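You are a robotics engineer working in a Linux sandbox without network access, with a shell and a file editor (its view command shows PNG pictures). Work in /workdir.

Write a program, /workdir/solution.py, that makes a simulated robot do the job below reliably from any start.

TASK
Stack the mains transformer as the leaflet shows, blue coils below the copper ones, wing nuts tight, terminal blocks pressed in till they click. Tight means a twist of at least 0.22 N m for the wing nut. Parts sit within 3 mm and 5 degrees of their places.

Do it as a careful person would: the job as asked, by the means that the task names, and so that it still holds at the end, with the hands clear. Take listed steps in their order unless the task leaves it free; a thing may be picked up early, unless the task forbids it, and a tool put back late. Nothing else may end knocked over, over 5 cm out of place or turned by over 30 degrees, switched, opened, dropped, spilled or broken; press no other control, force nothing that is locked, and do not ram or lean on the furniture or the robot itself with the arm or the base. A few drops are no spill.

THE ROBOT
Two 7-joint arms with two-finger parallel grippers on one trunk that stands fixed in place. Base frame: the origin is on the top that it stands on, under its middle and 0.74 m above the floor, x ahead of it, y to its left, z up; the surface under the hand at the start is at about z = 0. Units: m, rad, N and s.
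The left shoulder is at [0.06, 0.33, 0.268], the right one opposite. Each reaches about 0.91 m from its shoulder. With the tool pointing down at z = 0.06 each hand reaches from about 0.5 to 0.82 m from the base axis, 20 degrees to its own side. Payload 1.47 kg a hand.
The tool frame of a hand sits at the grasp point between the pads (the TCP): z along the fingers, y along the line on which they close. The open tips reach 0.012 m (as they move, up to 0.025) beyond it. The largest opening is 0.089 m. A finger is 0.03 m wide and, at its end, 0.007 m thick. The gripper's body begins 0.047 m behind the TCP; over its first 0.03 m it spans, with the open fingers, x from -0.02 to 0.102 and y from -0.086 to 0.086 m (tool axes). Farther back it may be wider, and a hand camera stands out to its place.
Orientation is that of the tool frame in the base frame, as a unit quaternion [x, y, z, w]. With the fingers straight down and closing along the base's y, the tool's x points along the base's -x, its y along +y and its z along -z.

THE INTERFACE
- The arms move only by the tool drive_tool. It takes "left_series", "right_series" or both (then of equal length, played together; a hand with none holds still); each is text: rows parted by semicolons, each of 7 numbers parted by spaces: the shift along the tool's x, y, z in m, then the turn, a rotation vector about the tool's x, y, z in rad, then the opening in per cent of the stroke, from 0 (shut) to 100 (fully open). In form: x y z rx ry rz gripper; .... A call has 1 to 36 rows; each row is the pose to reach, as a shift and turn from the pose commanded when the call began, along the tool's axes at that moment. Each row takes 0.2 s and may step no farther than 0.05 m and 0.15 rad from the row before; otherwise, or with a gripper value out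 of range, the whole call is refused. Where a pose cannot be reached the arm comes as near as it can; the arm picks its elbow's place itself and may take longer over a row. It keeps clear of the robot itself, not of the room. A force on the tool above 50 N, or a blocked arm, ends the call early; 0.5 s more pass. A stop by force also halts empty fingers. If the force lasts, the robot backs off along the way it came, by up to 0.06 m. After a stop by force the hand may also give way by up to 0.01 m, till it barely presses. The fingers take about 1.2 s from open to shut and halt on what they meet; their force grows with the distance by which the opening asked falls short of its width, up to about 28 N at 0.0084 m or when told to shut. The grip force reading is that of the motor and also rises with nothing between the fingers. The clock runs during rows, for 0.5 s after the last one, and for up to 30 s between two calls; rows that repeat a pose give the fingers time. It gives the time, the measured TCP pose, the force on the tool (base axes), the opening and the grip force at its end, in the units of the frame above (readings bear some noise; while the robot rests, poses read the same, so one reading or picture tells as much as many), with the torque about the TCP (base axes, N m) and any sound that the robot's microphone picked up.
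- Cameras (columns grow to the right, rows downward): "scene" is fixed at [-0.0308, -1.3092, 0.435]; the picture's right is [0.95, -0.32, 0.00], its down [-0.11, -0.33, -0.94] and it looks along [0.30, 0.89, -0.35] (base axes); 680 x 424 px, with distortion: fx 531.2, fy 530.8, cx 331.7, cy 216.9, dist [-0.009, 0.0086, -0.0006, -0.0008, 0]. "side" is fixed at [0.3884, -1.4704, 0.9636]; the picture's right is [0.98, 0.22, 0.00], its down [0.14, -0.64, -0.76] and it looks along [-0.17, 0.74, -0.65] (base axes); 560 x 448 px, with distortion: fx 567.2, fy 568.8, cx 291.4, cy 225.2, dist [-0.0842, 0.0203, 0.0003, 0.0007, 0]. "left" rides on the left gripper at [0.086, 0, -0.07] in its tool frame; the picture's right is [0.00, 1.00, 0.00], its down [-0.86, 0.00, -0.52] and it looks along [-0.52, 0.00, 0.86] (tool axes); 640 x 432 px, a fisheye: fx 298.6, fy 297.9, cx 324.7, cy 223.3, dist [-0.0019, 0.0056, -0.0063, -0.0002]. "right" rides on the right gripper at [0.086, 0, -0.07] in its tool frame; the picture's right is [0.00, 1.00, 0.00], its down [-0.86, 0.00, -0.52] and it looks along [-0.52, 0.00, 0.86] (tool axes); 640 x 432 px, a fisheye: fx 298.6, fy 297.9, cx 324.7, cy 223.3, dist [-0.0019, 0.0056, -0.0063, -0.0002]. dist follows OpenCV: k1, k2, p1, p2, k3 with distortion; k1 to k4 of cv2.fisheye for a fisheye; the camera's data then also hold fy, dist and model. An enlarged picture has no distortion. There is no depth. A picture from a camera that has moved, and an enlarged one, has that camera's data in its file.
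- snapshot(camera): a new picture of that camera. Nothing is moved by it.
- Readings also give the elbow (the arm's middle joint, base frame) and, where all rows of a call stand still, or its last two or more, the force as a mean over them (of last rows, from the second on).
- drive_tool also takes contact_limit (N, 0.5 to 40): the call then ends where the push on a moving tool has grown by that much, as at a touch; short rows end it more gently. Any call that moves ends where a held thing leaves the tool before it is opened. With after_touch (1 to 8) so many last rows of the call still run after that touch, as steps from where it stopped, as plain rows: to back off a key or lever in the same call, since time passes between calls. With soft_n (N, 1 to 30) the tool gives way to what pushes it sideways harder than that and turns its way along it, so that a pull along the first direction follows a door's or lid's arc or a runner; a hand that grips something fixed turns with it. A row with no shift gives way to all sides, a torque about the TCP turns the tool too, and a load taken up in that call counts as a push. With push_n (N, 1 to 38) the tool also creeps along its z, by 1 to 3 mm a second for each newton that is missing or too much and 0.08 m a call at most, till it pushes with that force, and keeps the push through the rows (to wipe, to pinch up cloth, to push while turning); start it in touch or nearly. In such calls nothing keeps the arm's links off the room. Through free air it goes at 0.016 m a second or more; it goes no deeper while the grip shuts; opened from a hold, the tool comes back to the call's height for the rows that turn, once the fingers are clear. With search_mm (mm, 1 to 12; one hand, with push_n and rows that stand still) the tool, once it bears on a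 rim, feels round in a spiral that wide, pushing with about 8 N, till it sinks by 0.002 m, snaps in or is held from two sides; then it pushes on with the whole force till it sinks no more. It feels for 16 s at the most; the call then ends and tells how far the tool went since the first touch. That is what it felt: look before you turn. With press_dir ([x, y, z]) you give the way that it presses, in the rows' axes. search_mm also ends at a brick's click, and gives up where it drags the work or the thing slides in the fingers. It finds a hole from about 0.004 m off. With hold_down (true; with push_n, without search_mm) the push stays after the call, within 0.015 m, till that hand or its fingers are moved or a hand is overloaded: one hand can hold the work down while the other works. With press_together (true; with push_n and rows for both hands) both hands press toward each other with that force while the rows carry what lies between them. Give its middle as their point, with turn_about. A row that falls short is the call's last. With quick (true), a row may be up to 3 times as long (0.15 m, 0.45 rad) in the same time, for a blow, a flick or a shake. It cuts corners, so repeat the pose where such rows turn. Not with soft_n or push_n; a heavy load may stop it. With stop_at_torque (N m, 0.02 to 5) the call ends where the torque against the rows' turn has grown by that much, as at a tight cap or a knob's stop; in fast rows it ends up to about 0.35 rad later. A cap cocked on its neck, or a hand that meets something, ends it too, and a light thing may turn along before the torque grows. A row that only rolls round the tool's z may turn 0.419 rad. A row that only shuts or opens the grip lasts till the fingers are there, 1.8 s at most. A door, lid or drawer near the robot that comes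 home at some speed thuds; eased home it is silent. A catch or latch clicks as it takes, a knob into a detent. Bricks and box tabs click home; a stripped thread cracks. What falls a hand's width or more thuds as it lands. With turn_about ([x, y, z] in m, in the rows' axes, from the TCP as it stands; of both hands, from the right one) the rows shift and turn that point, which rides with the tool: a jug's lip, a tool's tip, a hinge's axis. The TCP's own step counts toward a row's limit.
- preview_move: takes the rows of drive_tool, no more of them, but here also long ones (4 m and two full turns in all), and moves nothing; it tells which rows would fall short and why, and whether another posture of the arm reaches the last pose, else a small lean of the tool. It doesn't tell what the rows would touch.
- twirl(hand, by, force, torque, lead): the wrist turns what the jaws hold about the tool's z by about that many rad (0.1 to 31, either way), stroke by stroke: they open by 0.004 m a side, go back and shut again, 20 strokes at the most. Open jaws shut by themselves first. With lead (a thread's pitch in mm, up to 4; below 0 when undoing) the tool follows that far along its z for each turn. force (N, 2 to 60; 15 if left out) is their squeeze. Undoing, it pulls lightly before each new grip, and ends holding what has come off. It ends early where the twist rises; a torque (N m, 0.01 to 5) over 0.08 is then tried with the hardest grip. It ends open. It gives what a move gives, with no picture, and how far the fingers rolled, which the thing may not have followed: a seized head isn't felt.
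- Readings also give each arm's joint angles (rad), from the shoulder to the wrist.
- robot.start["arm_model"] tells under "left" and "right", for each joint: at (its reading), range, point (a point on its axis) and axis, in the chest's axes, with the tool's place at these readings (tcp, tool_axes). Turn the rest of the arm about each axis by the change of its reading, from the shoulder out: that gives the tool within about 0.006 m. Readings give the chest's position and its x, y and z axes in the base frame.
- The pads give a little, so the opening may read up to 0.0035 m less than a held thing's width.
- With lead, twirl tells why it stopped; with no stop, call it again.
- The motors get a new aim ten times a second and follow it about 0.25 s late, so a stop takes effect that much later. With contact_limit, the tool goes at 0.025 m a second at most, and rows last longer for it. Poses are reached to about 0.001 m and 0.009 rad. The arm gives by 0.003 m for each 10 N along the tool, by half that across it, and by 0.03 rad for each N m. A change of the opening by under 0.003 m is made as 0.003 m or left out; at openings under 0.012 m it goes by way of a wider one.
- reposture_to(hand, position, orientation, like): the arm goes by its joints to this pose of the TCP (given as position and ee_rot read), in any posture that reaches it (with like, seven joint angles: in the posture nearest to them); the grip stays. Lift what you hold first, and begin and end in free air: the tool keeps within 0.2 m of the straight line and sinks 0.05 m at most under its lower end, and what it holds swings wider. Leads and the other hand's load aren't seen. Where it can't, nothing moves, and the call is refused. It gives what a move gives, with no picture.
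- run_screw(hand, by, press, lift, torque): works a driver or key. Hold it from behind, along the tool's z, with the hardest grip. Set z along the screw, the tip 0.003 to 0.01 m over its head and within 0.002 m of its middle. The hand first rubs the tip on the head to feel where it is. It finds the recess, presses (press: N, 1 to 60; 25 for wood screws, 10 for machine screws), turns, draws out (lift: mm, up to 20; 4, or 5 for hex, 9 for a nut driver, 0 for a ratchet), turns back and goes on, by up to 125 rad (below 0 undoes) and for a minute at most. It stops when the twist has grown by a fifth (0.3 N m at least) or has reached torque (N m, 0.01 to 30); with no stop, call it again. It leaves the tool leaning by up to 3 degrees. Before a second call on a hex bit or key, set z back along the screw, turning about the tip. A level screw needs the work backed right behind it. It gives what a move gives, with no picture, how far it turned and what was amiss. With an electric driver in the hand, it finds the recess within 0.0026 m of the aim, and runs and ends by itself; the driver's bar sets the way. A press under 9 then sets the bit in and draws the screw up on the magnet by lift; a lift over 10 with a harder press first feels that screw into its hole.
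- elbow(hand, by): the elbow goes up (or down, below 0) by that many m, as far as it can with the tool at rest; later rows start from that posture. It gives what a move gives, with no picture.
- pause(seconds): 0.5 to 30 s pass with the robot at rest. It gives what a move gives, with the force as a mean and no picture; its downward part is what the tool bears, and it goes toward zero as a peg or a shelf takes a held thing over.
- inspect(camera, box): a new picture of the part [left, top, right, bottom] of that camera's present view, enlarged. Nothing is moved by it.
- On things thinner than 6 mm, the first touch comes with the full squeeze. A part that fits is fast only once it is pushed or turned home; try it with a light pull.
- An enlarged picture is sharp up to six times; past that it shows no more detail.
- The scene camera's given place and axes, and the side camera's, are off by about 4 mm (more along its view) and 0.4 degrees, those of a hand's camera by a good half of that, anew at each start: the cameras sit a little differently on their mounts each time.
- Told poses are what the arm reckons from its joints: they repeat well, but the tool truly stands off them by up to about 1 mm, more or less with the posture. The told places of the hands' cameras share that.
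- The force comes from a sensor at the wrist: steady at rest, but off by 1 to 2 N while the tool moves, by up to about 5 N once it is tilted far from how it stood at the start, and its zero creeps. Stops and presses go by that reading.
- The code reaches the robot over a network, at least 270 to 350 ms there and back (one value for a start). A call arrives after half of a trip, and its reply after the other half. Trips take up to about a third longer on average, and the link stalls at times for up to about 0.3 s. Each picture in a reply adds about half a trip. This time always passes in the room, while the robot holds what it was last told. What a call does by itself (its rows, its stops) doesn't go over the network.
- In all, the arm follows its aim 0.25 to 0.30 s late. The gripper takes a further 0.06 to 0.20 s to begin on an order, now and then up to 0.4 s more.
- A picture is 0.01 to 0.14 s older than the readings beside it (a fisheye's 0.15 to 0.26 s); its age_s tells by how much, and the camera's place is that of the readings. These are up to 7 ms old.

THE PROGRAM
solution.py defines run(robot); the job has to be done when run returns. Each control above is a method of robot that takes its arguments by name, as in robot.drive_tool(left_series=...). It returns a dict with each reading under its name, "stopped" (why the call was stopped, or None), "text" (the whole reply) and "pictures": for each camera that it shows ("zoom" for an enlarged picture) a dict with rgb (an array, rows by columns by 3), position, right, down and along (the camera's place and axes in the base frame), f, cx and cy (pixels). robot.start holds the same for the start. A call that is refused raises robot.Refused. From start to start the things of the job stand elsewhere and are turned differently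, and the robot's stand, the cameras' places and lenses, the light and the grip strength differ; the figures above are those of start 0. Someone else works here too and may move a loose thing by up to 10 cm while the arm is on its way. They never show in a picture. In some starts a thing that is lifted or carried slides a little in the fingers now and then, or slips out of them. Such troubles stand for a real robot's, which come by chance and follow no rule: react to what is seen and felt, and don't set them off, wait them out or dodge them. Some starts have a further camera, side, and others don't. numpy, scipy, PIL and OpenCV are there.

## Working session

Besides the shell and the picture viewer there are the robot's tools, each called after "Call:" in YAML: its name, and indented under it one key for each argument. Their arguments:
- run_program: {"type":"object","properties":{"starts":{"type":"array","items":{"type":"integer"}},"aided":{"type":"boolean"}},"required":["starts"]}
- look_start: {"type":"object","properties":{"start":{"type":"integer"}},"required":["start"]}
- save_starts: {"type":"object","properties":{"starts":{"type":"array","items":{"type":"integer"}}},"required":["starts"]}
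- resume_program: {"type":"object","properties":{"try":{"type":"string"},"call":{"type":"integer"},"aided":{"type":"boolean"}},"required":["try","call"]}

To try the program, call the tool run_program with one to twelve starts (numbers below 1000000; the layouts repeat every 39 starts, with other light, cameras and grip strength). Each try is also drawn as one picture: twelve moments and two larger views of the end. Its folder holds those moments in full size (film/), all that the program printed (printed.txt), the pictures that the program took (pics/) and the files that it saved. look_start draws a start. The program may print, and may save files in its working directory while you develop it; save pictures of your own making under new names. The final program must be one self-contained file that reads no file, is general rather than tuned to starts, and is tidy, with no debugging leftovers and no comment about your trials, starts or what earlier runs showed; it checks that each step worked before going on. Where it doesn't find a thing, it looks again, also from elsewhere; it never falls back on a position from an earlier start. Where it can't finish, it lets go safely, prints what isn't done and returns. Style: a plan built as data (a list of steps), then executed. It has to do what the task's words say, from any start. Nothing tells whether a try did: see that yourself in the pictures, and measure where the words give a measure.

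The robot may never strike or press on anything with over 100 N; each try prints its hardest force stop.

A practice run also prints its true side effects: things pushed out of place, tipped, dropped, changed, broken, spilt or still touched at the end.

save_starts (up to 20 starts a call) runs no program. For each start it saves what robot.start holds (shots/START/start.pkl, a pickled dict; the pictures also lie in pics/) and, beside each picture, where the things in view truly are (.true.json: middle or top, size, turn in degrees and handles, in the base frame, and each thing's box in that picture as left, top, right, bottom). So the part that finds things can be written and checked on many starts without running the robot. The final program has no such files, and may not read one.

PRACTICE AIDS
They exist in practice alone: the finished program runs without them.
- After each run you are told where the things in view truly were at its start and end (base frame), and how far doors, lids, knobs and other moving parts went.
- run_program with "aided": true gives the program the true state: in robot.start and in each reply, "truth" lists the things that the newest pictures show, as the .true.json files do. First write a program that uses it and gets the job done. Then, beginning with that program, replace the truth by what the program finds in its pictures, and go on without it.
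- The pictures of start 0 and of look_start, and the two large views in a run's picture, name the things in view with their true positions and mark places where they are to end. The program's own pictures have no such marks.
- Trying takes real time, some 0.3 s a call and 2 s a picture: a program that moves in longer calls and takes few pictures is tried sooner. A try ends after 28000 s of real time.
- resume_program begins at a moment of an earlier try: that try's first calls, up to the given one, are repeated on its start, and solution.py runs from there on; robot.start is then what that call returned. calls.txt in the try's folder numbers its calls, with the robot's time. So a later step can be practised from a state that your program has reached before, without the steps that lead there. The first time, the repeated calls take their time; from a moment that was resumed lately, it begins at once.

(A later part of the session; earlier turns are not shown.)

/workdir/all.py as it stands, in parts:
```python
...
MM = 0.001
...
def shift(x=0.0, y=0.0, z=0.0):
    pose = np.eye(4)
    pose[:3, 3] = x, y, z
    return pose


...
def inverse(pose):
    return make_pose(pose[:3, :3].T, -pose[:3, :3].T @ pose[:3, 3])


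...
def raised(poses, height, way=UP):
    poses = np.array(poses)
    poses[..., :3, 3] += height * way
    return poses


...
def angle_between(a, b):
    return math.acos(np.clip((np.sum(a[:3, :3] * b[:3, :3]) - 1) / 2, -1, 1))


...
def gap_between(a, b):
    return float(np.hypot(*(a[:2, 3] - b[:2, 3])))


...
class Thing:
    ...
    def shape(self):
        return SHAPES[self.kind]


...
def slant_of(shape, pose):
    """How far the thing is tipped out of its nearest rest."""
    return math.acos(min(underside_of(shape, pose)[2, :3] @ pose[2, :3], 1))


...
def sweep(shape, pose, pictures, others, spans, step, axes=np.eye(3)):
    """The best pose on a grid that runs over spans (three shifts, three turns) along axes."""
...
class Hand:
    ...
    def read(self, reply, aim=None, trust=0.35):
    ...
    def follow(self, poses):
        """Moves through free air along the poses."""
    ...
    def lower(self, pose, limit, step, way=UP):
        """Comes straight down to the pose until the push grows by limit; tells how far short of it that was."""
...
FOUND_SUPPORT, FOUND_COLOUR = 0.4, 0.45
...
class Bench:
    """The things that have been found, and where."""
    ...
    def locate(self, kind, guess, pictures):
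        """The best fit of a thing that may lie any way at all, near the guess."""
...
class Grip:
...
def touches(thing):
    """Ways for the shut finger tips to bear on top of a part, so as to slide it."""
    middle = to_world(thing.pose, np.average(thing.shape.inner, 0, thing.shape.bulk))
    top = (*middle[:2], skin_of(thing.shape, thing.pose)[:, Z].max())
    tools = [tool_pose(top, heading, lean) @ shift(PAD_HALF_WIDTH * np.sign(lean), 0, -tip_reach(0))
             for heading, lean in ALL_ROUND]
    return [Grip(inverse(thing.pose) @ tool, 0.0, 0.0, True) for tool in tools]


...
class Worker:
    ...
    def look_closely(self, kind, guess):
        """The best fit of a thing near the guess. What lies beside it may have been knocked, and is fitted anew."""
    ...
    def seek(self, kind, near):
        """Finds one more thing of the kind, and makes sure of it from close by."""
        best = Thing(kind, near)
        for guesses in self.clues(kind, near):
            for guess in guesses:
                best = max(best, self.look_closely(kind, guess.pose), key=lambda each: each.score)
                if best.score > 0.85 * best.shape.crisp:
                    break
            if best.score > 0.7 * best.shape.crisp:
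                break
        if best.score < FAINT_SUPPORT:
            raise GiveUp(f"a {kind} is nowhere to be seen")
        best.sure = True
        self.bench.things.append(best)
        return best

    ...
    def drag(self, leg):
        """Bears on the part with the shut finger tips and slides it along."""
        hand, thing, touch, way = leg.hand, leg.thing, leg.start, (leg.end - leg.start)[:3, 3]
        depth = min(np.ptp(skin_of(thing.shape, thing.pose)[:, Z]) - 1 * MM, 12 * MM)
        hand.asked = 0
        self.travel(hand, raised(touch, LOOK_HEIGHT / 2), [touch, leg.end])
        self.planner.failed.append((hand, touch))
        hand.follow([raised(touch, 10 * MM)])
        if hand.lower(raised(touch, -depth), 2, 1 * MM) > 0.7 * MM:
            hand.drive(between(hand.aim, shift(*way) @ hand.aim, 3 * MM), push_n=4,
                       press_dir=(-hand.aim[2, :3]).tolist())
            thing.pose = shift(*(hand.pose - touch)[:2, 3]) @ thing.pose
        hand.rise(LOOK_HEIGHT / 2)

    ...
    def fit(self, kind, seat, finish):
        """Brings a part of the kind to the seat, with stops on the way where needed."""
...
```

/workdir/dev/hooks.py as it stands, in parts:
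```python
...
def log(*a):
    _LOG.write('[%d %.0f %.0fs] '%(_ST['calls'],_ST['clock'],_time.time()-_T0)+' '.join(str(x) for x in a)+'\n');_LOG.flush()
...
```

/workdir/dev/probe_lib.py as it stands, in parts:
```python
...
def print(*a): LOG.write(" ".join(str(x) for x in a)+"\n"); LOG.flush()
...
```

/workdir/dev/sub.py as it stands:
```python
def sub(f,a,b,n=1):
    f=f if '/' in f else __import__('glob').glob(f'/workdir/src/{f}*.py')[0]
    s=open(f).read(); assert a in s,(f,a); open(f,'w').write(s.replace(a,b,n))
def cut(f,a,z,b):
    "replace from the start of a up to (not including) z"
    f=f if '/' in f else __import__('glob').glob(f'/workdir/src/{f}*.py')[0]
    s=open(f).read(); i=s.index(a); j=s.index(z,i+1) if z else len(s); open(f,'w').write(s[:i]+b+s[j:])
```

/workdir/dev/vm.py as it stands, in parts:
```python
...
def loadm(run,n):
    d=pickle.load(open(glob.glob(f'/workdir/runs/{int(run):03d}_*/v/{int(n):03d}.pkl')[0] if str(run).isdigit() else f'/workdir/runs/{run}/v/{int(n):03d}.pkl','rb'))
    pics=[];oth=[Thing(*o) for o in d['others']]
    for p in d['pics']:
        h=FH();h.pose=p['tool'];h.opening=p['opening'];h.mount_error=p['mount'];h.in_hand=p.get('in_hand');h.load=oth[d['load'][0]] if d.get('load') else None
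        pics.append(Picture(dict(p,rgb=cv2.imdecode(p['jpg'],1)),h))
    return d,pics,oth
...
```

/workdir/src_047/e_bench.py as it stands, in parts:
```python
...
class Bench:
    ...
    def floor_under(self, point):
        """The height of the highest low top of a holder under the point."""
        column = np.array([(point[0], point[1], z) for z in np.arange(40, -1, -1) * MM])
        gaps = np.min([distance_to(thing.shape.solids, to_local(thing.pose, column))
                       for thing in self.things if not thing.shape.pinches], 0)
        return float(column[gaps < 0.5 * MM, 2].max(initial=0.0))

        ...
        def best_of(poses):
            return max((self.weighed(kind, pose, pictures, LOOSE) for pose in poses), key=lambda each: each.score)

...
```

View /workdir/runs/047_start61/film.png

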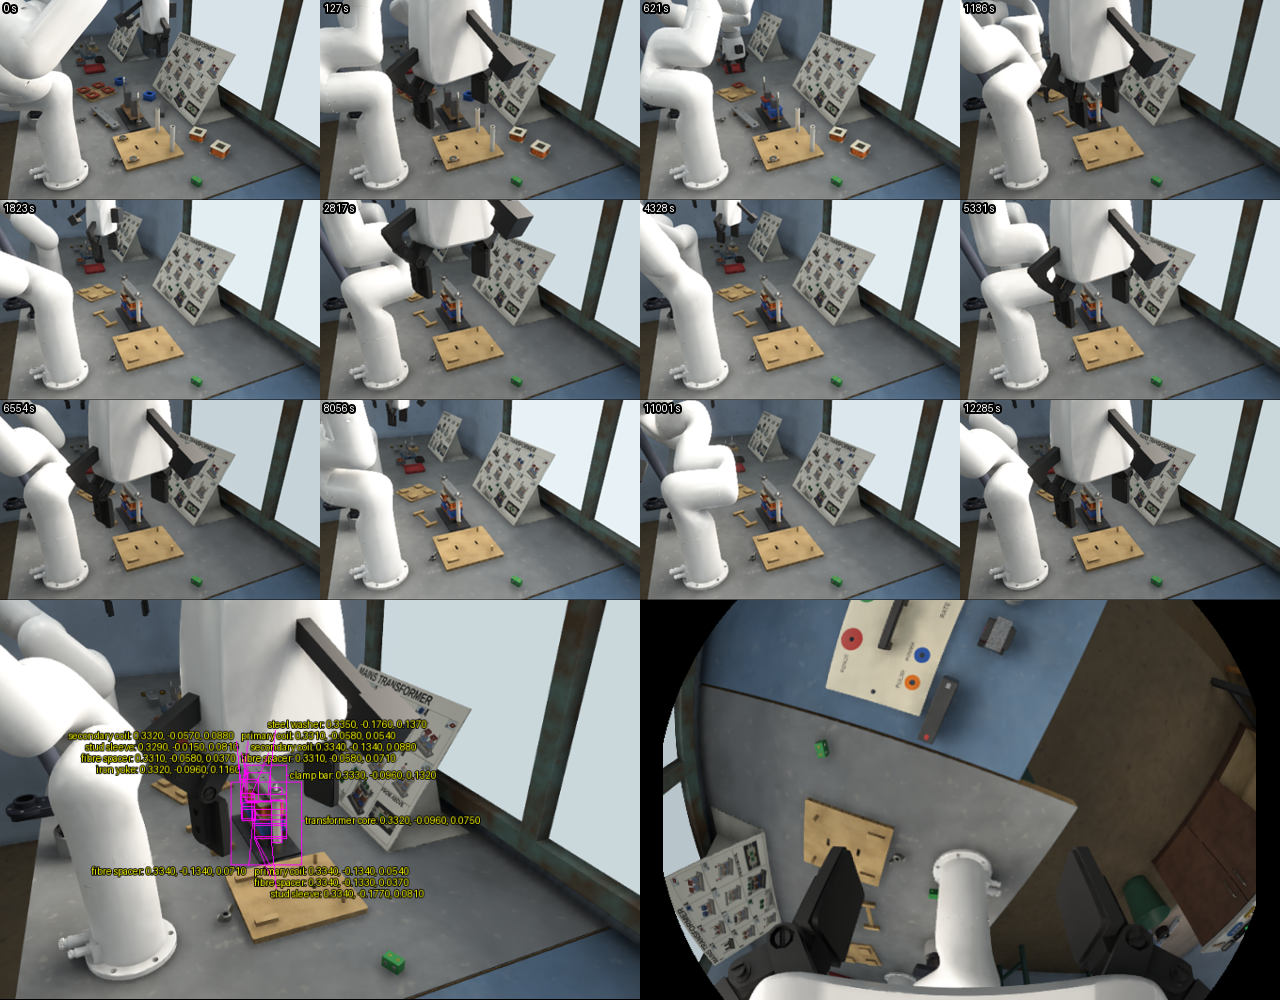

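```bash
cd /workdir && python3 dev/vm.py 047_start61 115 117 124; cat dev/vm.py | head -30; sed -n 88,150p src/e_bench.py; W=170 bash dev/ld.sh 47 760 772 start61 | grep -v measure; bash dev/lg.sh 47 start61 | grep -E "LEG|TROUBLE|LOCATE|drag|END" | awk '{c=substr($1,2)+0} c>=1200' | grep -v "finds no way" | awk '!/LOCATE/ || /-> \((19|20)[0-9].[0-9] -3/' | cut -c1-165 | head -40
```

```text
from off import *
def loadm(run,n):
    d=pickle.load(open(glob.glob(f'/workdir/runs/{int(run):03d}_*/v/{int(n):03d}.pkl')[0] if str(run).isdigit() else f'/workdir/runs/{run}/v/{int(n):03d}.pkl','rb'))
    pics=[];oth=[Thing(*o) for o in d['others']]
    for p in d['pics']:
        h=FH();h.pose=p['tool'];h.opening=p['opening'];h.mount_error=p['mount'];h.in_hand=p.get('in_hand');h.load=oth[d['load'][0]] if d.get('load') else None
        pics.append(Picture(dict(p,rgb=cv2.imdecode(p['jpg'],1)),h))
    return d,pics,oth
if __name__=='__main__':
    ims=[]
    for n in sys.argv[2:]:
        d,pics,oth=loadm(sys.argv[1],n)
        ims+=[draw(p,[Thing(d['kind'],d['after'])],oth) for p in pics]
    mont(ims,'/workdir/pics/m1.png',min(3,len(ims)),.8 if len(ims)>2 else 1)
        def depths(points):
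            gaps = [distance_to(thing.shape.solids, to_local(thing.pose, points)) for thing in self.things]
            return -np.min([points[:, Z], *gaps], 0)

        return (2 * np.mean(depths(to_world(pose, shape.edges[:, :3])) > 2.5 * MM)
                + np.average(depths(to_world(pose, shape.inner)) > 1.2 * MM, weights=shape.bulk))

    def weighed(self, kind, pose, pictures, play):
        """The thing, fitted to the pictures; it scores less where it is hidden, in other things or off colour."""
        shape = SHAPES[kind]
        pose = refine(shape, pose, pictures, self.things, play, reach=4 * MM)
        shown, in_all = (sum(len(picture.visible_edges(shape, pose, others)) for picture in pictures)
                         for others in (self.things, []))
        clash = min(self.clash(shape, raised(pose, doubt)) for doubt in (0, 5 * pictures[0].pixel_size(pose[:3, 3])))
        known = any(np.linalg.norm((twin.pose - pose)[:3, 3]) < 11 * MM for twin in self.of_kind(kind))
        off_colour = max(FOUND_COLOUR - body_colour(shape, pose, pictures, self.things), 0) * (shape.colour != "grey")
        score = support(shape, pose, pictures, self.things) * min(2.5 * shown / (in_all + 1), 1)
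        return Thing(kind, pose, score - clash - known - off_colour)

    def guesses(self, kind, near, pictures):
        """Where a thing may have fallen or been moved to from the pose near, the likeliest first."""
        shape = SHAPES[kind]
        if shape.radius < SMALL:
            spots = busy_spots(kind, pictures, square_about(near, 0.2), self.things)
            found = [pose for spot in itertools.islice(spots, 6 if shape.colour == "grey" else 4)
                     for pose in search(kind, pictures, spot, [0.6 * shape.radius + 4 * MM] * 3, self.things, 2, 1.25)]
        else:
            found = search(kind, pictures, np.array([*near[:2, 3], 0.08]), (0.15, 0.15, 0.08), self.things, 8, 1.5)
        things = [self.weighed(kind, pose, pictures, LOOSE) for pose in found]
        below = max((self.weighed(kind, raised(near, -drop), pictures, LOOSE)
                     for drop in np.arange(0, max(near[2, 3], MM), 6 * MM)), key=lambda each: each.score)
        return distinct([replace(below, score=below.score + 0.15), *things])

    def locate(self, kind, guess, pictures):
        """The best fit of a thing that may lie any way at all, near the guess."""
        def best_of(poses):
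            return max((self.weighed(kind, pose, pictures, LOOSE) for pose in poses), key=lambda each: each.score)

        shape = SHAPES[kind]
        thing = best_of([guess, *search(kind, pictures, guess[:3, 3], [24 * MM] * 3, self.things, 4)])
        thing = best_of([thing.pose, sweep(shape, thing.pose, pictures, self.things, (0, 0, 0, 0, 0, math.pi), 2 * MM)])
        levers = np.r_[1, 1, 1, np.hypot(np.roll(shape.half_sizes, 1), np.roll(shape.half_sizes, 2))]
        for nudge in np.random.default_rng(0).normal(size=(40, 6)) * 3 * MM / levers:
            if thing.score < 0.9:
                thing = max(thing, best_of([thing.pose @ from_twist(nudge)]), key=lambda each: each.score)
        thing = best_of([thing.pose @ other for other in (np.eye(4), *shape.similar)])
        floor = floor_of(shape, thing.pose)
        flat = self.weighed(kind, levelled(shape, thing.pose, floor), pictures, ON_TOP)
        if flat.score < thing.score - 0.04 and slant_of(shape, thing.pose) * shape.radius > 2.5 * MM:
            return replace(thing, pose=self.grounded(shape, thing.pose))
        return replace(flat, pose=self.grounded(shape, flat.pose), score=max(flat.score, thing.score))

    def grounded(self, shape, pose):
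        """The pose, set on the known floor if it is nearly there; pictures tell heights poorly."""
        gap = lowest_of(shape, pose) - self.floor_under(pose[:3, 3])
        return raised(pose, -gap * (abs(gap) < 3.5 * MM))

    def find_core(self, pictures):
        self.things += self.find("core", 1, pictures, [0])
        if not self.of_kind("core"):
            return False
        middle = self.of_kind("core")[0].pose[1, 3]
        self.room.pose = shift(y=middle)
760 . l 24 {'push_n': 4, 'press_dir': [0.2588190451025208, -1.3159496658537968e-16, 0.9659258262890681]} (170.6 -272.0 30.4 h30 l-15) op 0.0 g14 F [-0.5, 0.7, 0.9] Tz 0.0
761 . l 2  (170.8 -271.9 64.3 h30 l-15) op 0.0 g14 F [-0.5, 0.8, 1.1] Tz 0.01  
761 > seek
762 preview: left hand would fall short: row 1, 2, 3, ... ow 1, 2, 3, 4, 5, 6, 7, 8, 9, 10, 11, 12, 13, 14 (row 1: the arm would meet the other arm; short by 0.014 m and 
762 > straighten
763 . l 5  (170.7 -272.1 70.5 h30 l-15) op 80.0 g0 F [-0.4, 0.8, 1.2] Tz 0.01  {'left hand out of reach, approached as far as the arm can': 'row 1 (row 1: the arm would m
764 . l 8  (170.7 -272.1 70.5 h30 l-15) op 88.3 g0 F [-0.4, 0.8, 1.2] Tz 0.01  {'left hand out of reach, approached as far as the arm can': 'row 1 (row 1: the arm would m
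765 preview: left hand would fall short: row 6, 7 (ro ... left hand would fall short: row 6, 7 (row 6: the arm would meet the other arm; short by 0.037 m and 0.0 rad; ano
766 preview: left hand would fall short: row 1, 2, 3, ... e other arm; short by 0.04 m and 0.122 rad; no clear posture reaches the last pose from here; it does with the t
767 RETREAT 7
768 . l 8  (247.1 -292.6 281.6 h30 l-15) op 88.3 g0 F [-0.5, 0.8, 1.3] Tz 0.02  
769 . repos l  {'hand': 'left'} (178.0 -72.3 400.3 h-74 l0) op 88.3 g0 F [-0.4, 0.6, 1.0] Tz -0.03  
770 . repos l  {'hand': 'left'} (166.7 -76.0 399.4 h36 l0) op 88.3 g0 F [-0.3, 0.6, 0.9] Tz -0.02  
772 . l 7  (181.9 -133.6 320.0 h36 l0) op 88.3 g0 F [-0.6, 0.7, 1.0] Tz -0.02  
[1233 3175 2571s] LOCATE#138 nut guess (206.8 -35.6 15.9 y124.9 t41.1) -> (206.7 -35.3 13.0 y-33.5 t38.5) slant 38 s0.13 4 views 14s None
[1336 3478 2757s] LEG nut (190.1 -648.9 12.0 y-91.2 t13.1) right w0 (189.4 -648.5 48.1 h-90 l-0) -> (216.2 -583.8 48.1 h-90 l-0) stop 4.6s
[1336 3478 2757s]  > drag
[1419 3747 2941s] LOCATE#149 nut guess (197.5 -314.1 7.9 y38.3 t32.1) -> (198.4 -313.8 4.9 y38.4 t31.0) slant 27 s0.27 4 views 13s None
[1557 4104 3165s] LOCATE#154 nut guess (204.1 -313.4 8.4 y-129.7 t30.6) -> (200.2 -315.0 10.4 y32.4 t21.0) slant 21 s0.29 4 views 13s None
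[1812 4915 3704s] LOCATE#168 nut guess (206.7 -35.9 17.0 y124.9 t39.3) -> (205.7 -34.4 13.2 y-31.0 t47.5) slant 47 s0.18 4 views 13s None
[1868 5087 3821s] LEG nut (218.3 -589.7 16.0 y-93.3 t16.3) right w0 (217.8 -588.9 53.9 h-60 l-0) -> (282.5 -562.1 53.9 h-60 l-0) stop 6.7s
[1868 5087 3821s]  > drag
[1872 5120 3829s] TROUBLE in drag : the right arm met something on its way
[1872 5120 3836s] LEG nut (218.3 -589.7 16.0 y-93.3 t16.3) right w0 (217.8 -588.9 53.9 h-30 l-0) -> (282.5 -562.1 53.9 h-30 l-0) stop 6.9s
[1872 5120 3836s]  > drag
[1876 5132 3840s] TROUBLE in drag : the right arm met something on its way
[1876 5132 3847s] LEG nut (218.3 -589.7 16.0 y-93.3 t16.3) right w0 (217.8 -588.9 53.9 h-90 l-0) -> (282.5 -562.1 53.9 h-90 l-0) stop 6.6s
[1876 5132 3847s]  > drag
[1956 5377 4015s] LOCATE#177 nut guess (199.7 -314.7 7.9 y29.6 t26.9) -> (199.9 -316.2 13.8 y37.6 t25.3) slant 25 s0.34 4 views 12s None
[2083 5743 4253s] LOCATE#183 nut guess (202.6 -319.0 5.0 y-127.6 t23.1) -> (199.8 -314.1 6.1 y28.0 t23.7) slant 24 s0.33 4 views 12s None
[2373 6675 4887s] LOCATE#200 nut guess (201.7 -39.2 5.8 y-40.1 t21.9) -> (206.6 -36.2 13.0 y-47.4 t42.8) slant 43 s0.16 4 views 15s None
[2398 6760 4950s] LEG nut (199.9 -316.2 13.8 y37.6 t25.3) left w0 (200.5 -317.3 55.6 h45 l-30) -> (187.1 -349.7 55.6 h45 l-30) stop 7.9s
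[2398 6760 4950s]  > drag
[2442 6908 5038s] LOCATE#205 nut guess (200.4 -317.2 10.0 y-147.1 t7.4) -> (200.7 -317.5 10.5 y-140.8 t0.0) slant 0 s0.70 4 views 15s None
[2442 6908 5044s] LEG nut (200.7 -317.5 10.5 y-140.8 t0.0) left w0 (192.1 -317.5 48.2 h0 l-15) -> (165.3 -252.8 48.2 h0 l-15) stop 5.6s
[2442 6908 5044s]  > drag
[2518 7126 5166s] LOCATE#207 nut guess (202.3 -313.7 4.8 y33.9 t21.7) -> (201.0 -316.8 12.2 y-142.9 t10.9) slant 11 s0.26 4 views 16s None
[2604 7394 5335s] LOCATE#212 nut guess (198.2 -322.4 7.0 y18.0 t40.4) -> (200.3 -314.4 7.8 y43.8 t24.1) slant 24 s0.32 4 views 16s None
[2685 7627 5488s] LOCATE#215 nut guess (199.3 -315.3 7.9 y26.5 t28.2) -> (200.4 -314.9 10.0 y27.4 t22.3) slant 22 s0.38 4 views 16s None
[2963 8632 6208s] LOCATE#234 nut guess (203.0 -40.2 8.9 y-42.7 t23.6) -> (206.8 -36.5 12.9 y-47.1 t42.1) slant 42 s0.19 4 views 16s None
[2976 8674 6239s] LOCATE#235 nut guess (229.0 -28.1 14.1 y-83.0 t13.9) -> (208.3 -35.9 13.6 y-50.4 t44.3) slant 46 s0.19 4 views 17s None
[2988 8715 6277s] LEG nut (200.4 -314.9 10.0 y27.4 t22.3) left w0 (196.7 -323.6 50.4 h60 l-15) -> (169.9 -258.9 50.4 h60 l-15) stop 6.9s
[2988 8715 6277s]  > drag
[3042 8884 6372s] LOCATE#238 nut guess (201.0 -318.2 9.0 y-142.5 t0.2) -> (201.1 -317.9 10.5 y-141.9 t0.0) slant 0 s0.69 4 views 15s None
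[3042 8884 6378s] LEG nut (201.1 -317.9 10.5 y-141.9 t0.0) left w0 (200.0 -318.2 49.5 h15 l-30) -> (173.2 -253.5 49.5 h15 l-30) stop 6.2s
[3042 8884 6378s]  > drag
[3116 9102 6491s] LOCATE#240 nut guess (197.4 -322.2 7.2 y20.3 t42.3) -> (200.5 -314.9 11.6 y45.0 t24.6) slant 25 s0.26 4 views 15s None
[3202 9373 6656s] LOCATE#245 nut guess (197.4 -322.4 7.4 y18.6 t44.1) -> (201.9 -316.4 10.0 y34.2 t0.0) slant 0 s0.24 4 views 16s None
[3285 9607 6812s] LOCATE#248 nut guess (199.4 -314.9 8.2 y28.1 t28.8) -> (200.1 -315.8 10.6 y36.1 t18.3) slant 18 s0.31 4 views 16s None
[3430 10201 7263s] LOCATE#258 nut guess (206.8 -35.2 16.4 y126.0 t42.1) -> (207.6 -35.9 13.7 y-52.6 t43.5) slant 47 s0.18 4 views 15s None
[3553 10596 7528s] LEG nut (219.0 -563.2 13.0 y177.2 t41.0) right w0 (221.3 -563.0 55.4 h-45 l-0) -> (270.8 -612.5 55.4 h-45 l-0) stop 9.9s
[3553 10596 7528s]  > drag
[3622 10842 7702s] LOCATE#271 nut guess (199.2 -315.4 7.6 y31.9 t26.2) -> (200.1 -315.8 11.5 y33.6 t22.9) slant 23 s0.29 4 views 16s None
[3756 11213 7949s] LOCATE#276 nut guess (202.9 -319.0 4.7 y-126.0 t22.3) -> (203.6 -317.4 4.1 y-141.5 t13.5) slant 14 s0.13 4 views 16s None
```

View /workdir/pics/m1.png

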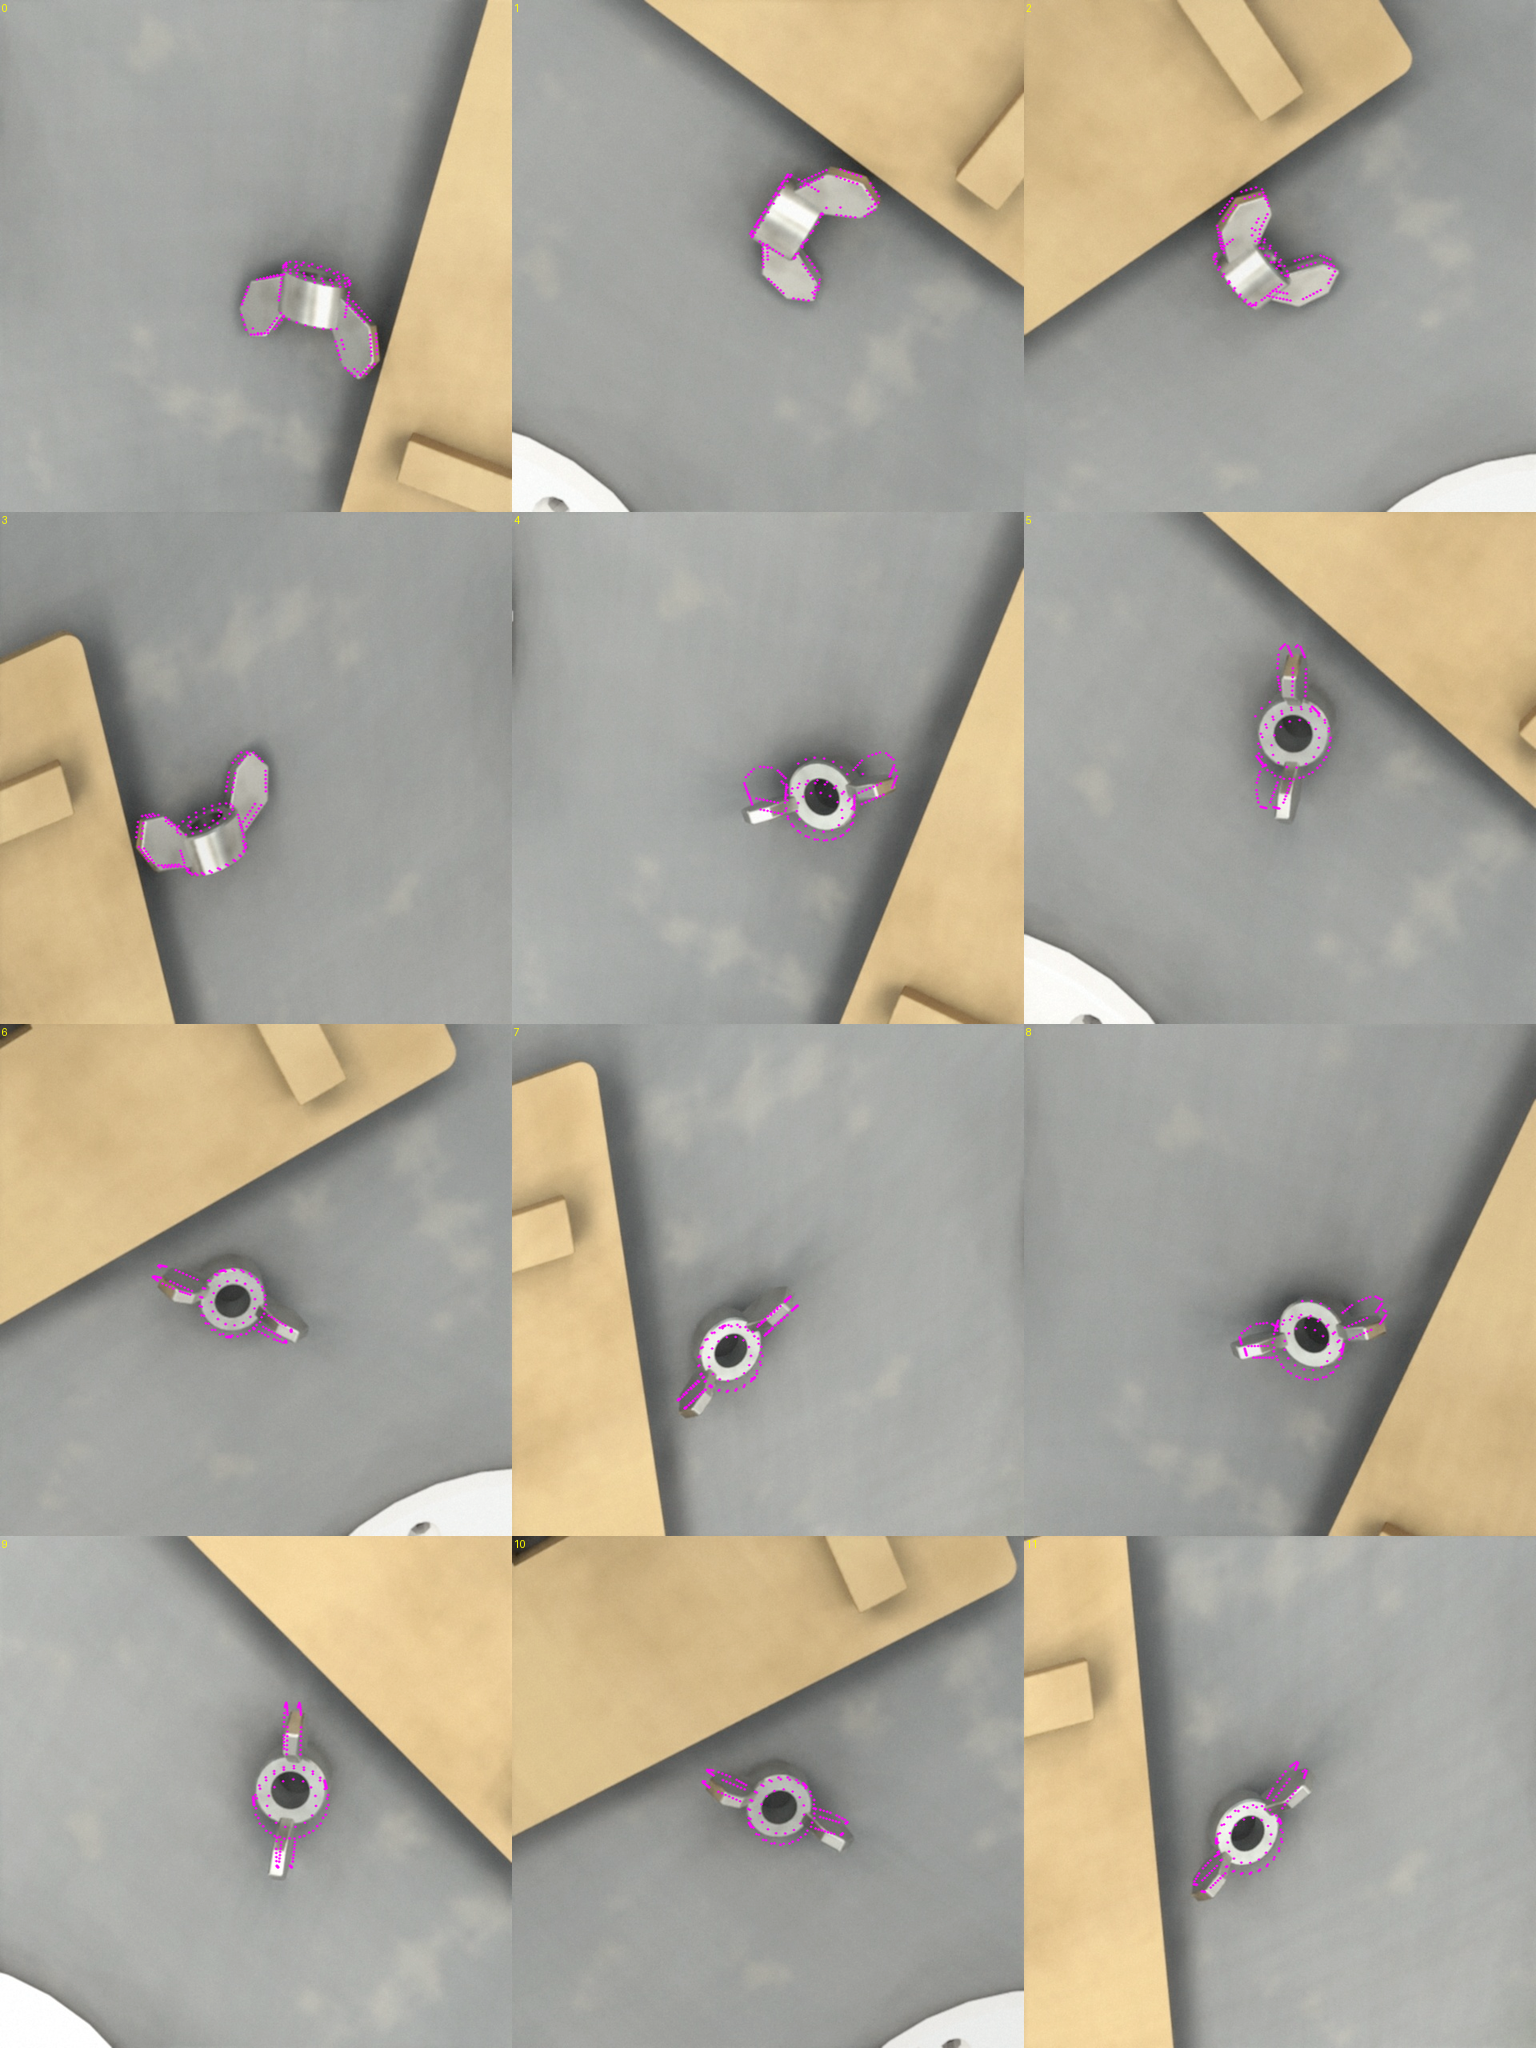

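```bash
cd /workdir && grep -n "^def sweep" -A26 src/c_vision.py; grep -n "^def search" -A32 src/c_vision.py; grep -n "^def floor_of" -A8 src/b_shapes.py; grep -n "^def levelled" -A10 src/b_shapes.py; head -12 dev/off.py | cut -c1-200; W=170 bash dev/ld.sh 47 2445 2452 start61 | grep -v "measure\|preview"; W=170 bash dev/ld.sh 47 1870 1873 start61 | grep -v "measure\|preview"
```

```text
261:def sweep(shape, pose, pictures, others, spans, step, axes=np.eye(3)):
262-    """The best pose on a grid that runs over spans (three shifts, three turns) along axes."""
263-    steps = [step] * 3 + [min(1.2 * step / shape.radius, 0.12)] * 3
264-    ticks = [np.arange(-round(span / s), round(span / s) + 1) * s for span, s in zip(spans, steps)]
265-    shifts = np.array(list(itertools.product(*ticks[:3]))) @ axes.T
266-    best = (-1.0, pose)
267-    for angles in itertools.product(*ticks[3:]):
268-        turned = make_pose(Rotation.from_rotvec(axes @ angles).as_matrix() @ pose[:3, :3], pose[:3, 3])
269-        total, count = np.zeros(len(shifts)), 0
270-        for picture in pictures:
271-            edges = picture.visible_edges(shape, turned, others)
272-            edges = edges[::1 + len(edges) // 150]
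273-            if len(edges):
274-                points = to_world(turned, edges[:, :3])
275-                along = picture.directions(points, edges[:, 3:] @ turned[:3, :3].T)[1]
276-                strengths = picture.filtered(edge_field, 0.4 * step / picture.pixel_size(pose[:3, 3]))
277-                total += (sample(strengths, picture.project(points + shifts[:, None])) * doubled(along)).sum((1, 2))
278-                count += len(edges)
279-        scores = total / max(count, 30)
280-        if scores.max() > best[0]:
281-            best = (scores.max(), shift(*shifts[scores.argmax()]) @ turned)
282-    return best[1]
283-
284-
285-def fit_mount(thing, pictures, others):
286-    """Fits the thing and the camera's mount together, starting from where each view alone puts the thing."""
287-    shape, hand = thing.shape, pictures[0].hand
457:def search(kind, pictures, middle, spans, others, count, grain=1.0):
458-    """Likely poses of a kind that may lie any way at all, within spans of a point; the best come first."""
459-    shape = SHAPES[kind]
460-    cell = grain * float(np.clip(shape.radius / 22, 1.3 * MM, 2.6 * MM))
461-    sights = [middle - picture.camera[:3, 3] for picture in pictures]
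462-    half = math.ceil(shape.radius / cell / abs(unit(np.array(sights))[:, Z]).min()) + 1
463-    reach = math.ceil(spans[X] / cell)
464-    size = fft.next_fast_len(2 * (half + reach) + 1, True)
465-    ticks = (np.arange(size) - half - reach) * cell
466-    levels = np.arange(max(middle[Z] - spans[Z], 3 * MM), middle[Z] + spans[Z], 3.5 * cell)
467-    planes = np.stack(np.meshgrid(middle[X] + ticks, middle[Y] + ticks, levels), -1).transpose(2, 0, 1, 3)
468-    places = planes[:, half:half + 2 * reach + 1, half:half + 2 * reach + 1]
469-    borne = np.array([is_borne(shape, level, others, cell) for level in places], bool).reshape(places.shape[:3])
470-    if not borne.any():
471-        return []
472-    planes, places, borne = (each[borne.any((1, 2))] for each in (planes, places, borne))
473-    spectra = [[layers for layers, _ in fresh_layers(picture, planes, shape.colour, others, cell)]
474-               for picture in pictures]
475-    spectra = fft.rfft2(np.concatenate(spectra, -1).transpose(0, 3, 1, 2))
476-    turns = [turn(Z, heading) @ tip for tip in all_tips(kind, 0.24 * grain ** 2)
477-             for heading in np.arange(0, 2 * math.pi, 2.5 * cell / shape.radius)]
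478-    best, which = np.full(borne.shape, -1.0, np.float32), np.zeros(borne.shape, int)
479-    for k, pose in enumerate(turns):
480-        kernels = np.dstack([body_template(shape, pose, sight, cell, half) for sight in sights])
481-        product = np.einsum("lcyx,cyx->lyx", spectra, fft.rfft2(kernels.transpose(2, 0, 1), (size, size)).conj())
482-        scores = fft.irfft2(product, (size, size))[:, :2 * reach + 1, :2 * reach + 1] / len(pictures)
483-        better = (scores > best) & borne
484-        best[better], which[better] = scores[better], k
485-    return [shift(*places[peak]) @ turns[which[peak]]
486-            for peak in itertools.islice(peaks(best, places, spans[X] / 6), count)]
487-
488-
294:def floor_of(shape, pose):
295-    """The height of what the thing rests on."""
296-    return pose[2, 3] - underside_of(shape, pose)[2, 3]
297-
298-
299-def skin_of(shape, pose):
300-    """Points all over the outside of the thing."""
301-    return to_world(pose, shape.outline(np.ones(3))[:, :3])
302-
313:def levelled(shape, pose, floor):
314-    """The nearest pose in which the thing rests on the floor."""
315-    side = underside_of(shape, pose)
316-    return raised(tipped_up(pose, side[2, :3]), floor + side[2, 3] - pose[2, 3])
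317-
318-
319-def similar_poses(shape, pose):
320-    """The pose, and the rests on the same floor that it could be mistaken for or could roll into."""
321-    others = [pose @ other for other in shape.similar]
322-    return [pose] + [levelled(shape, other, floor_of(shape, pose)) for other in others if slant_of(shape, other) < 0.05]
323-
import sys,pickle,time;sys.path+=['/workdir','/workdir/dev']
import glob
src=''.join(open(f).read() for f in sorted(glob.glob('/workdir/src/*.py')))
exec(compile(src,'/workdir/all.py','exec')); open('/workdir/all.py','w').write(src)
from mont import mont
np.set_printoptions(suppress=True,precision=2,linewidth=200)
class FH:
    mount_error=np.eye(4);load=None
def load(f,hand=None):
    h=hand or FH();out=[]
    for d in pickle.load(open(f,'rb')):
        h.pose=make_pose(d['R'],d['p']);h.opening=d['opening']
2445 . elbow l  {'hand': 'left', 'by': 0.2} (183.1 647.3 359.7 h69 l-0) op 88.8 g0 F [2.5, 2.1, 2.2] Tz -0.01  {'left hand out of reach, approached as far as the arm can'
2447 . l 36  (579.8 168.2 256.3 h36 l0) op 0.0 g16 F [2.8, 2.4, 2.6] Tz -0.01  {'stops so far': '2, the hardest at 50 N'}
2448 . l 34  (189.6 -316.3 83.3 h-0 l-15) op 0.0 g16 F [2.8, 2.3, 2.4] Tz 0.08  {'stops so far': '2, the hardest at 50 N'}
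2449 . l 2  (192.4 -316.8 58.0 h-0 l-15) op 0.0 g16 F [2.8, 2.3, 2.3] Tz 0.08  {'stops so far': '2, the hardest at 50 N'}
2450 . l 23 {'cl': 2} (191.7 -317.1 38.9 h-0 l-15) op 0.0 g16 F [2.8, 2.3, 2.7] Tz 0.07 stop 23 (left)
2451 . l 24 {'push_n': 4, 'press_dir': [0.2588190451025208, -1.2020727066844465e-16, 0.9659258262890685]} (164.5 -252.7 30.6 h-0 l-15) op 0.0 g16 F [2.7, 2.2, 2.4] Tz 0.0
2452 . l 2  (164.6 -252.2 65.4 h-0 l-15) op 0.0 g16 F [2.8, 2.4, 2.3] Tz 0.09  {'stops so far': '2, the hardest at 50 N'}
2452 > seek
1870 . r 22  (218.3 -588.9 89.5 h-60 l0) op 0.0 g18 F [1.1, -0.8, 0.9] Tz 0.03  
1871 . r 2  (218.0 -588.3 74.4 h-60 l-0) op 1.9 g0 F [1.5, -0.9, 1.3] Tz 0.02 stop 2 (right): the force on the tool passed its limit at 50 N (the readings are from after 
1872 . r 1  (218.4 -588.8 88.6 h-60 l0) op 0.0 g18 F [0.9, -0.8, 0.6] Tz 0.03  {'stops so far': '1, the hardest at 50 N'}
1872 TROUBLE in drag : the right arm met something on its way
1872 LEG nut (218.3 -589.7 16.0 y-93.3 t16.3) right w0 (217.8 -588.9 53.9 h-30 l-0) -> (282.5 -562.1 53.9 h-30 l-0) stop 6.9s
1872 > drag
```

View /workdir/pics/ends.png

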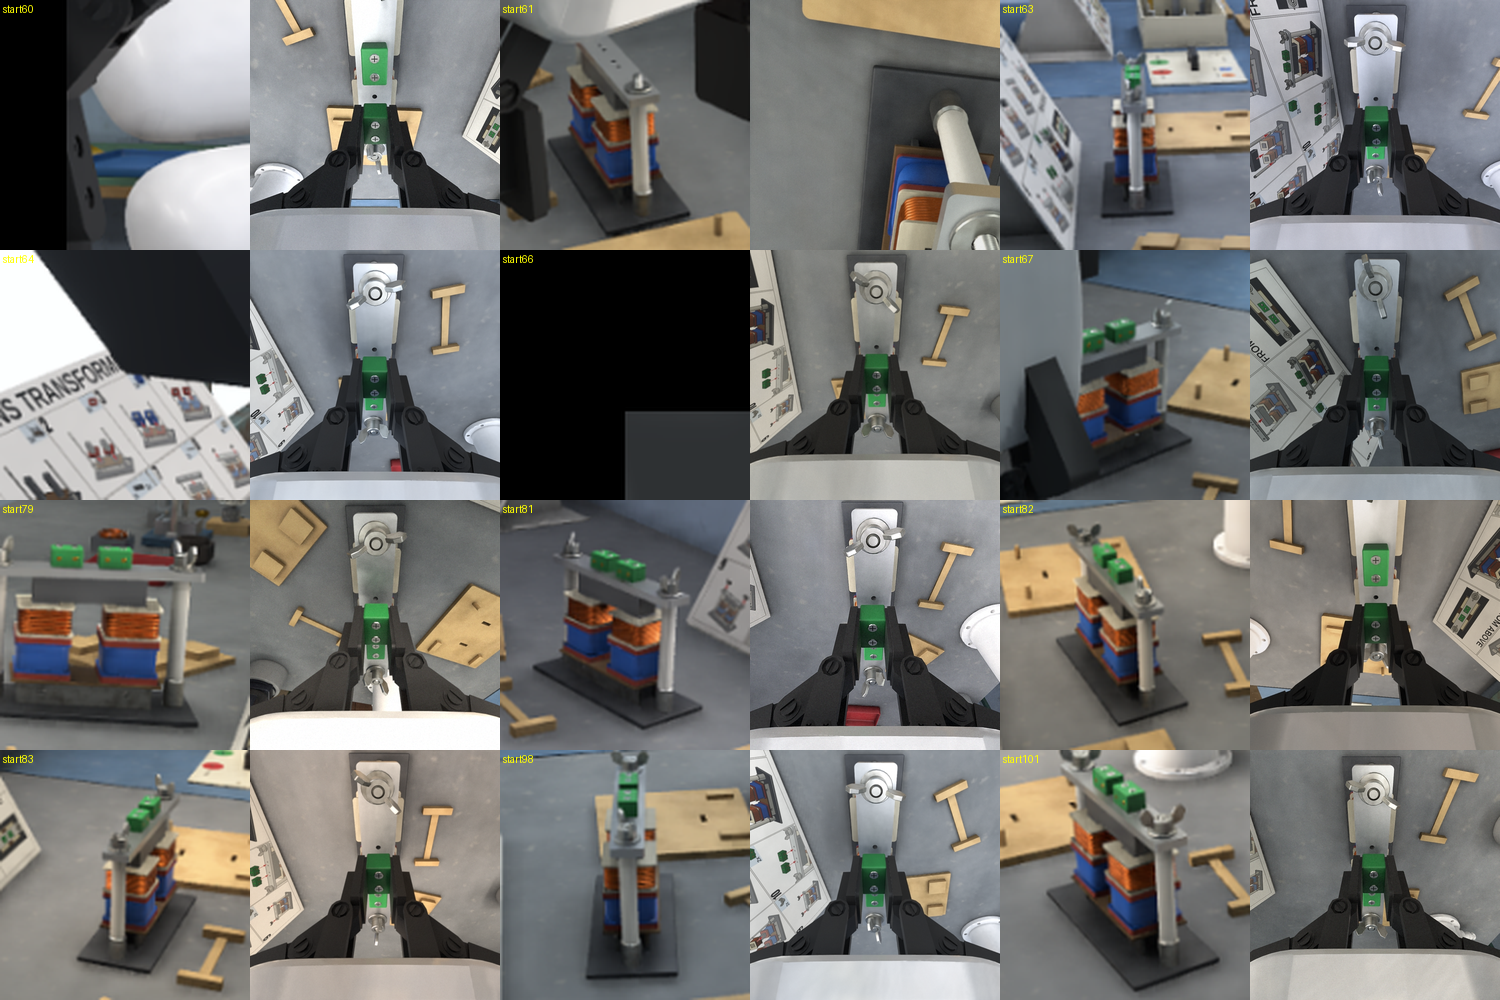

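```bash
cd /workdir && python3 - <<'E'
exec(open('/workdir/dev/sub.py').read())
sub('e','''        thing = best_of([thing.pose, sweep(shape, thing.pose, pictures, self.things, (0, 0, 0, 0, 0, math.pi), 2 * MM)])
''','''        thing = best_of([thing.pose, sweep(shape, thing.pose, pictures, self.things, (0, 0, 0, 0, 0, math.pi), 2 * MM)])
        if thing.score < 0.85 * shape.crisp:
            foot = shift(*thing.pose[:2, 3], self.floor_under(thing.pose[:3, 3]))
            thing = best_of([thing.pose, *(sweep(shape, foot @ side.pose, pictures, self.things, ROUND_A_SPOT, 2 * MM)
                                           for side in shape.rests)])
''')
sub('g','''                best = max(best, self.look_closely(kind, guess.pose), key=lambda each: each.score)
''','''                fit = self.look_closely(kind, guess.pose)
                if fit.score > best.score and (fit.score > 0.7 * fit.shape.crisp or gap_between(fit.pose, near) < 0.2):
                    best = fit
''')
sub('g','''        """Finds one more thing of the kind, and makes sure of it from close by."""
''','''        """Finds one more thing of the kind, and makes sure of it from close by. A faint fit counts only near."""
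''')
sub('g','''        hand.follow([raised(touch, 10 * MM)])
        if hand.lower(raised(touch, -depth), 2, 1 * MM) > 0.7 * MM:
''','''        if 0.7 * MM < hand.lower(raised(touch, -depth), 2, 1 * MM) < depth + 6 * MM:
''')
sub('f','''    """Ways for the shut finger tips to bear on top of a part, so as to slide it."""''','''    """Ways for the shut finger tips to bear on top of a part, so as to slide it. A nut is apt to roll away."""''')
sub('f','''    return [Grip(inverse(thing.pose) @ tool, 0.0, 0.0, True) for tool in tools]''','''    return [Grip(inverse(thing.pose) @ tool, 0.0, 10.0 * thing.shape.spins, True) for tool in tools]''')
E
sed -n 1,8p src/e_bench.py
```

```text
# ---------------------------------------------------------------- what lies on the bench

# For each kind: how many there are, and the heights (mm) of what it may be laid out on.
KIT = {"board": (1, [0]), "bar": (1, [12]), "spacer": (4, [17]), "blue coil": (2, [0]), "copper coil": (2, [0]),
       "sleeve": (2, [10]), "washer": (2, [18]), "yoke": (1, [0]), "terminal": (2, [0, 10]), "nut": (2, [0, 10])}
LANDMARKS = ("bar", "spacer", "blue coil")
BENCH_HALF_WIDTH, SMALL = 0.56, 40 * MM
FOUND_SUPPORT, FOUND_COLOUR = 0.4, 0.45
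```

```bash
cd /workdir && python3 - <<'E'
exec(open('/workdir/dev/sub.py').read())
sub('e','''FOUND_SUPPORT, FOUND_COLOUR = 0.4, 0.45
''','''FOUND_SUPPORT, FOUND_COLOUR = 0.4, 0.45
ROUND_A_SPOT = (8 * MM, 8 * MM, 0, 0, 0, math.pi)
''')
E
cat > dev/reloc.py <<'E'
# reloc.py PART NPARTS : repeats logged LOCATEs with the present source
from vm import *
import re
cases=[]
for f in sorted(glob.glob('/workdir/runs/04[4-7]_*/log.txt')):
    run=f.split('/')[-2];k=0
    for m in re.finditer(r'LOCATE#(\d+) (.*?) guess .* -> \((\S+) (\S+) .* s(\S+) \d views',open(f).read()):
        near=abs(float(m[3])-200)<10 and abs(float(m[4])+316)<10
        if run=='047_start61' and not near and int(m[1])>140: continue
        if run=='044_start22' and int(m[1])>170 or run=='047_start61' and int(m[1])>215: continue
        if float(m[5])<.72: cases.append((run,int(m[1]),float(m[5])))
for run,n,s in cases[int(sys.argv[1])::int(sys.argv[2])]:
    d,pics,oth=loadm(run,n);b=Bench();b.things=oth;t0=time.time()
    t=b.locate(d['kind'],d['before'],pics)
    print(run,n,d['kind'],'%.2f -> %.2f'%(s,t.score),'moved %.1f %.0fdeg'%(1e3*np.linalg.norm((t.pose-d['after'])[:3,3]),math.degrees(min(angle_between(t.pose,d['after']@a) for a in t.shape.alike))),'slant %.0f'%math.degrees(slant_of(t.shape,t.pose)),'%.0fs'%(time.time()-t0),flush=True)
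E
cd dev; (timeout 520 python3 reloc.py 0 2 > /tmp/r1.txt 2>&1 & timeout 520 python3 reloc.py 1 2 > /tmp/r2.txt 2>&1; wait); sort /tmp/r1.txt /tmp/r2.txt
```

```text
044_start20 40 copper coil 0.07 -> 0.00 moved 32.2 28deg slant 0 12s
044_start20 43 copper coil 0.07 -> 0.13 moved 3.9 9deg slant 43 16s
044_start62 108 nut 0.40 -> 0.41 moved 0.1 0deg slant 0 18s
044_start62 109 nut 0.11 -> 0.17 moved 16.8 179deg slant 0 20s
044_start62 110 nut 0.23 -> 0.24 moved 4.4 7deg slant 45 22s
044_start62 114 nut 0.13 -> 0.12 moved 6.5 180deg slant 0 19s
044_start62 115 nut 0.27 -> 0.25 moved 0.1 1deg slant 66 22s
045_start22 8 terminal 0.71 -> 0.61 moved 0.1 0deg slant 0 12s
046_start62 14 nut 0.12 -> 0.11 moved 8.5 147deg slant 0 21s
046_start62 15 nut 0.58 -> 0.57 moved 0.0 0deg slant 0 18s
046_start62 16 nut 0.18 -> 0.27 moved 155.0 152deg slant 0 22s
046_start62 19 nut 0.71 -> 0.71 moved 0.0 0deg slant 0 13s
046_start62 28 nut 0.70 -> 0.70 moved 0.0 0deg slant 0 13s
047_start61 115 nut 0.69 -> 0.70 moved 0.0 0deg slant 0 14s
047_start61 117 nut 0.30 -> 0.65 moved 2.2 156deg slant 0 17s
047_start61 119 nut 0.12 -> 0.21 moved 23.0 105deg slant 0 18s
047_start61 120 nut 0.06 -> 0.09 moved 4.1 57deg slant 0 19s
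047_start61 122 nut 0.33 -> 0.71 moved 2.1 157deg slant 0 19s
047_start61 124 nut 0.31 -> 0.72 moved 0.8 168deg slant 0 17s
047_start61 133 nut 0.16 -> 0.07 moved 9.7 60deg slant 0 18s
047_start61 135 nut 0.35 -> 0.33 moved 0.1 1deg slant 13 17s
047_start61 136 nut 0.10 -> 0.14 moved 3.8 111deg slant 0 19s
047_start61 137 nut 0.16 -> 0.12 moved 5.9 26deg slant 34 18s
047_start61 138 nut 0.13 -> 0.16 moved 0.6 7deg slant 44 19s
047_start61 139 nut 0.12 -> 0.20 moved 9.1 56deg slant 0 15s
047_start61 140 nut 0.02 -> 0.16 moved 24.7 160deg slant 21 17s
047_start61 149 nut 0.27 -> 0.73 moved 6.9 149deg slant 0 16s
047_start61 154 nut 0.29 -> 0.70 moved 2.3 159deg slant 0 16s
047_start61 177 nut 0.34 -> 0.70 moved 3.5 161deg slant 0 16s
047_start61 183 nut 0.33 -> 0.65 moved 5.4 157deg slant 0 15s
047_start61 205 nut 0.70 -> 0.70 moved 0.0 0deg slant 0 14s
047_start61 207 nut 0.26 -> 0.66 moved 2.0 171deg slant 0 15s
047_start61 212 nut 0.32 -> 0.69 moved 4.3 157deg slant 0 15s
047_start61 215 nut 0.38 -> 0.71 moved 2.9 158deg slant 0 15s
047_start61 91 nut 0.64 -> 0.64 moved 0.0 0deg slant 0 14s
```

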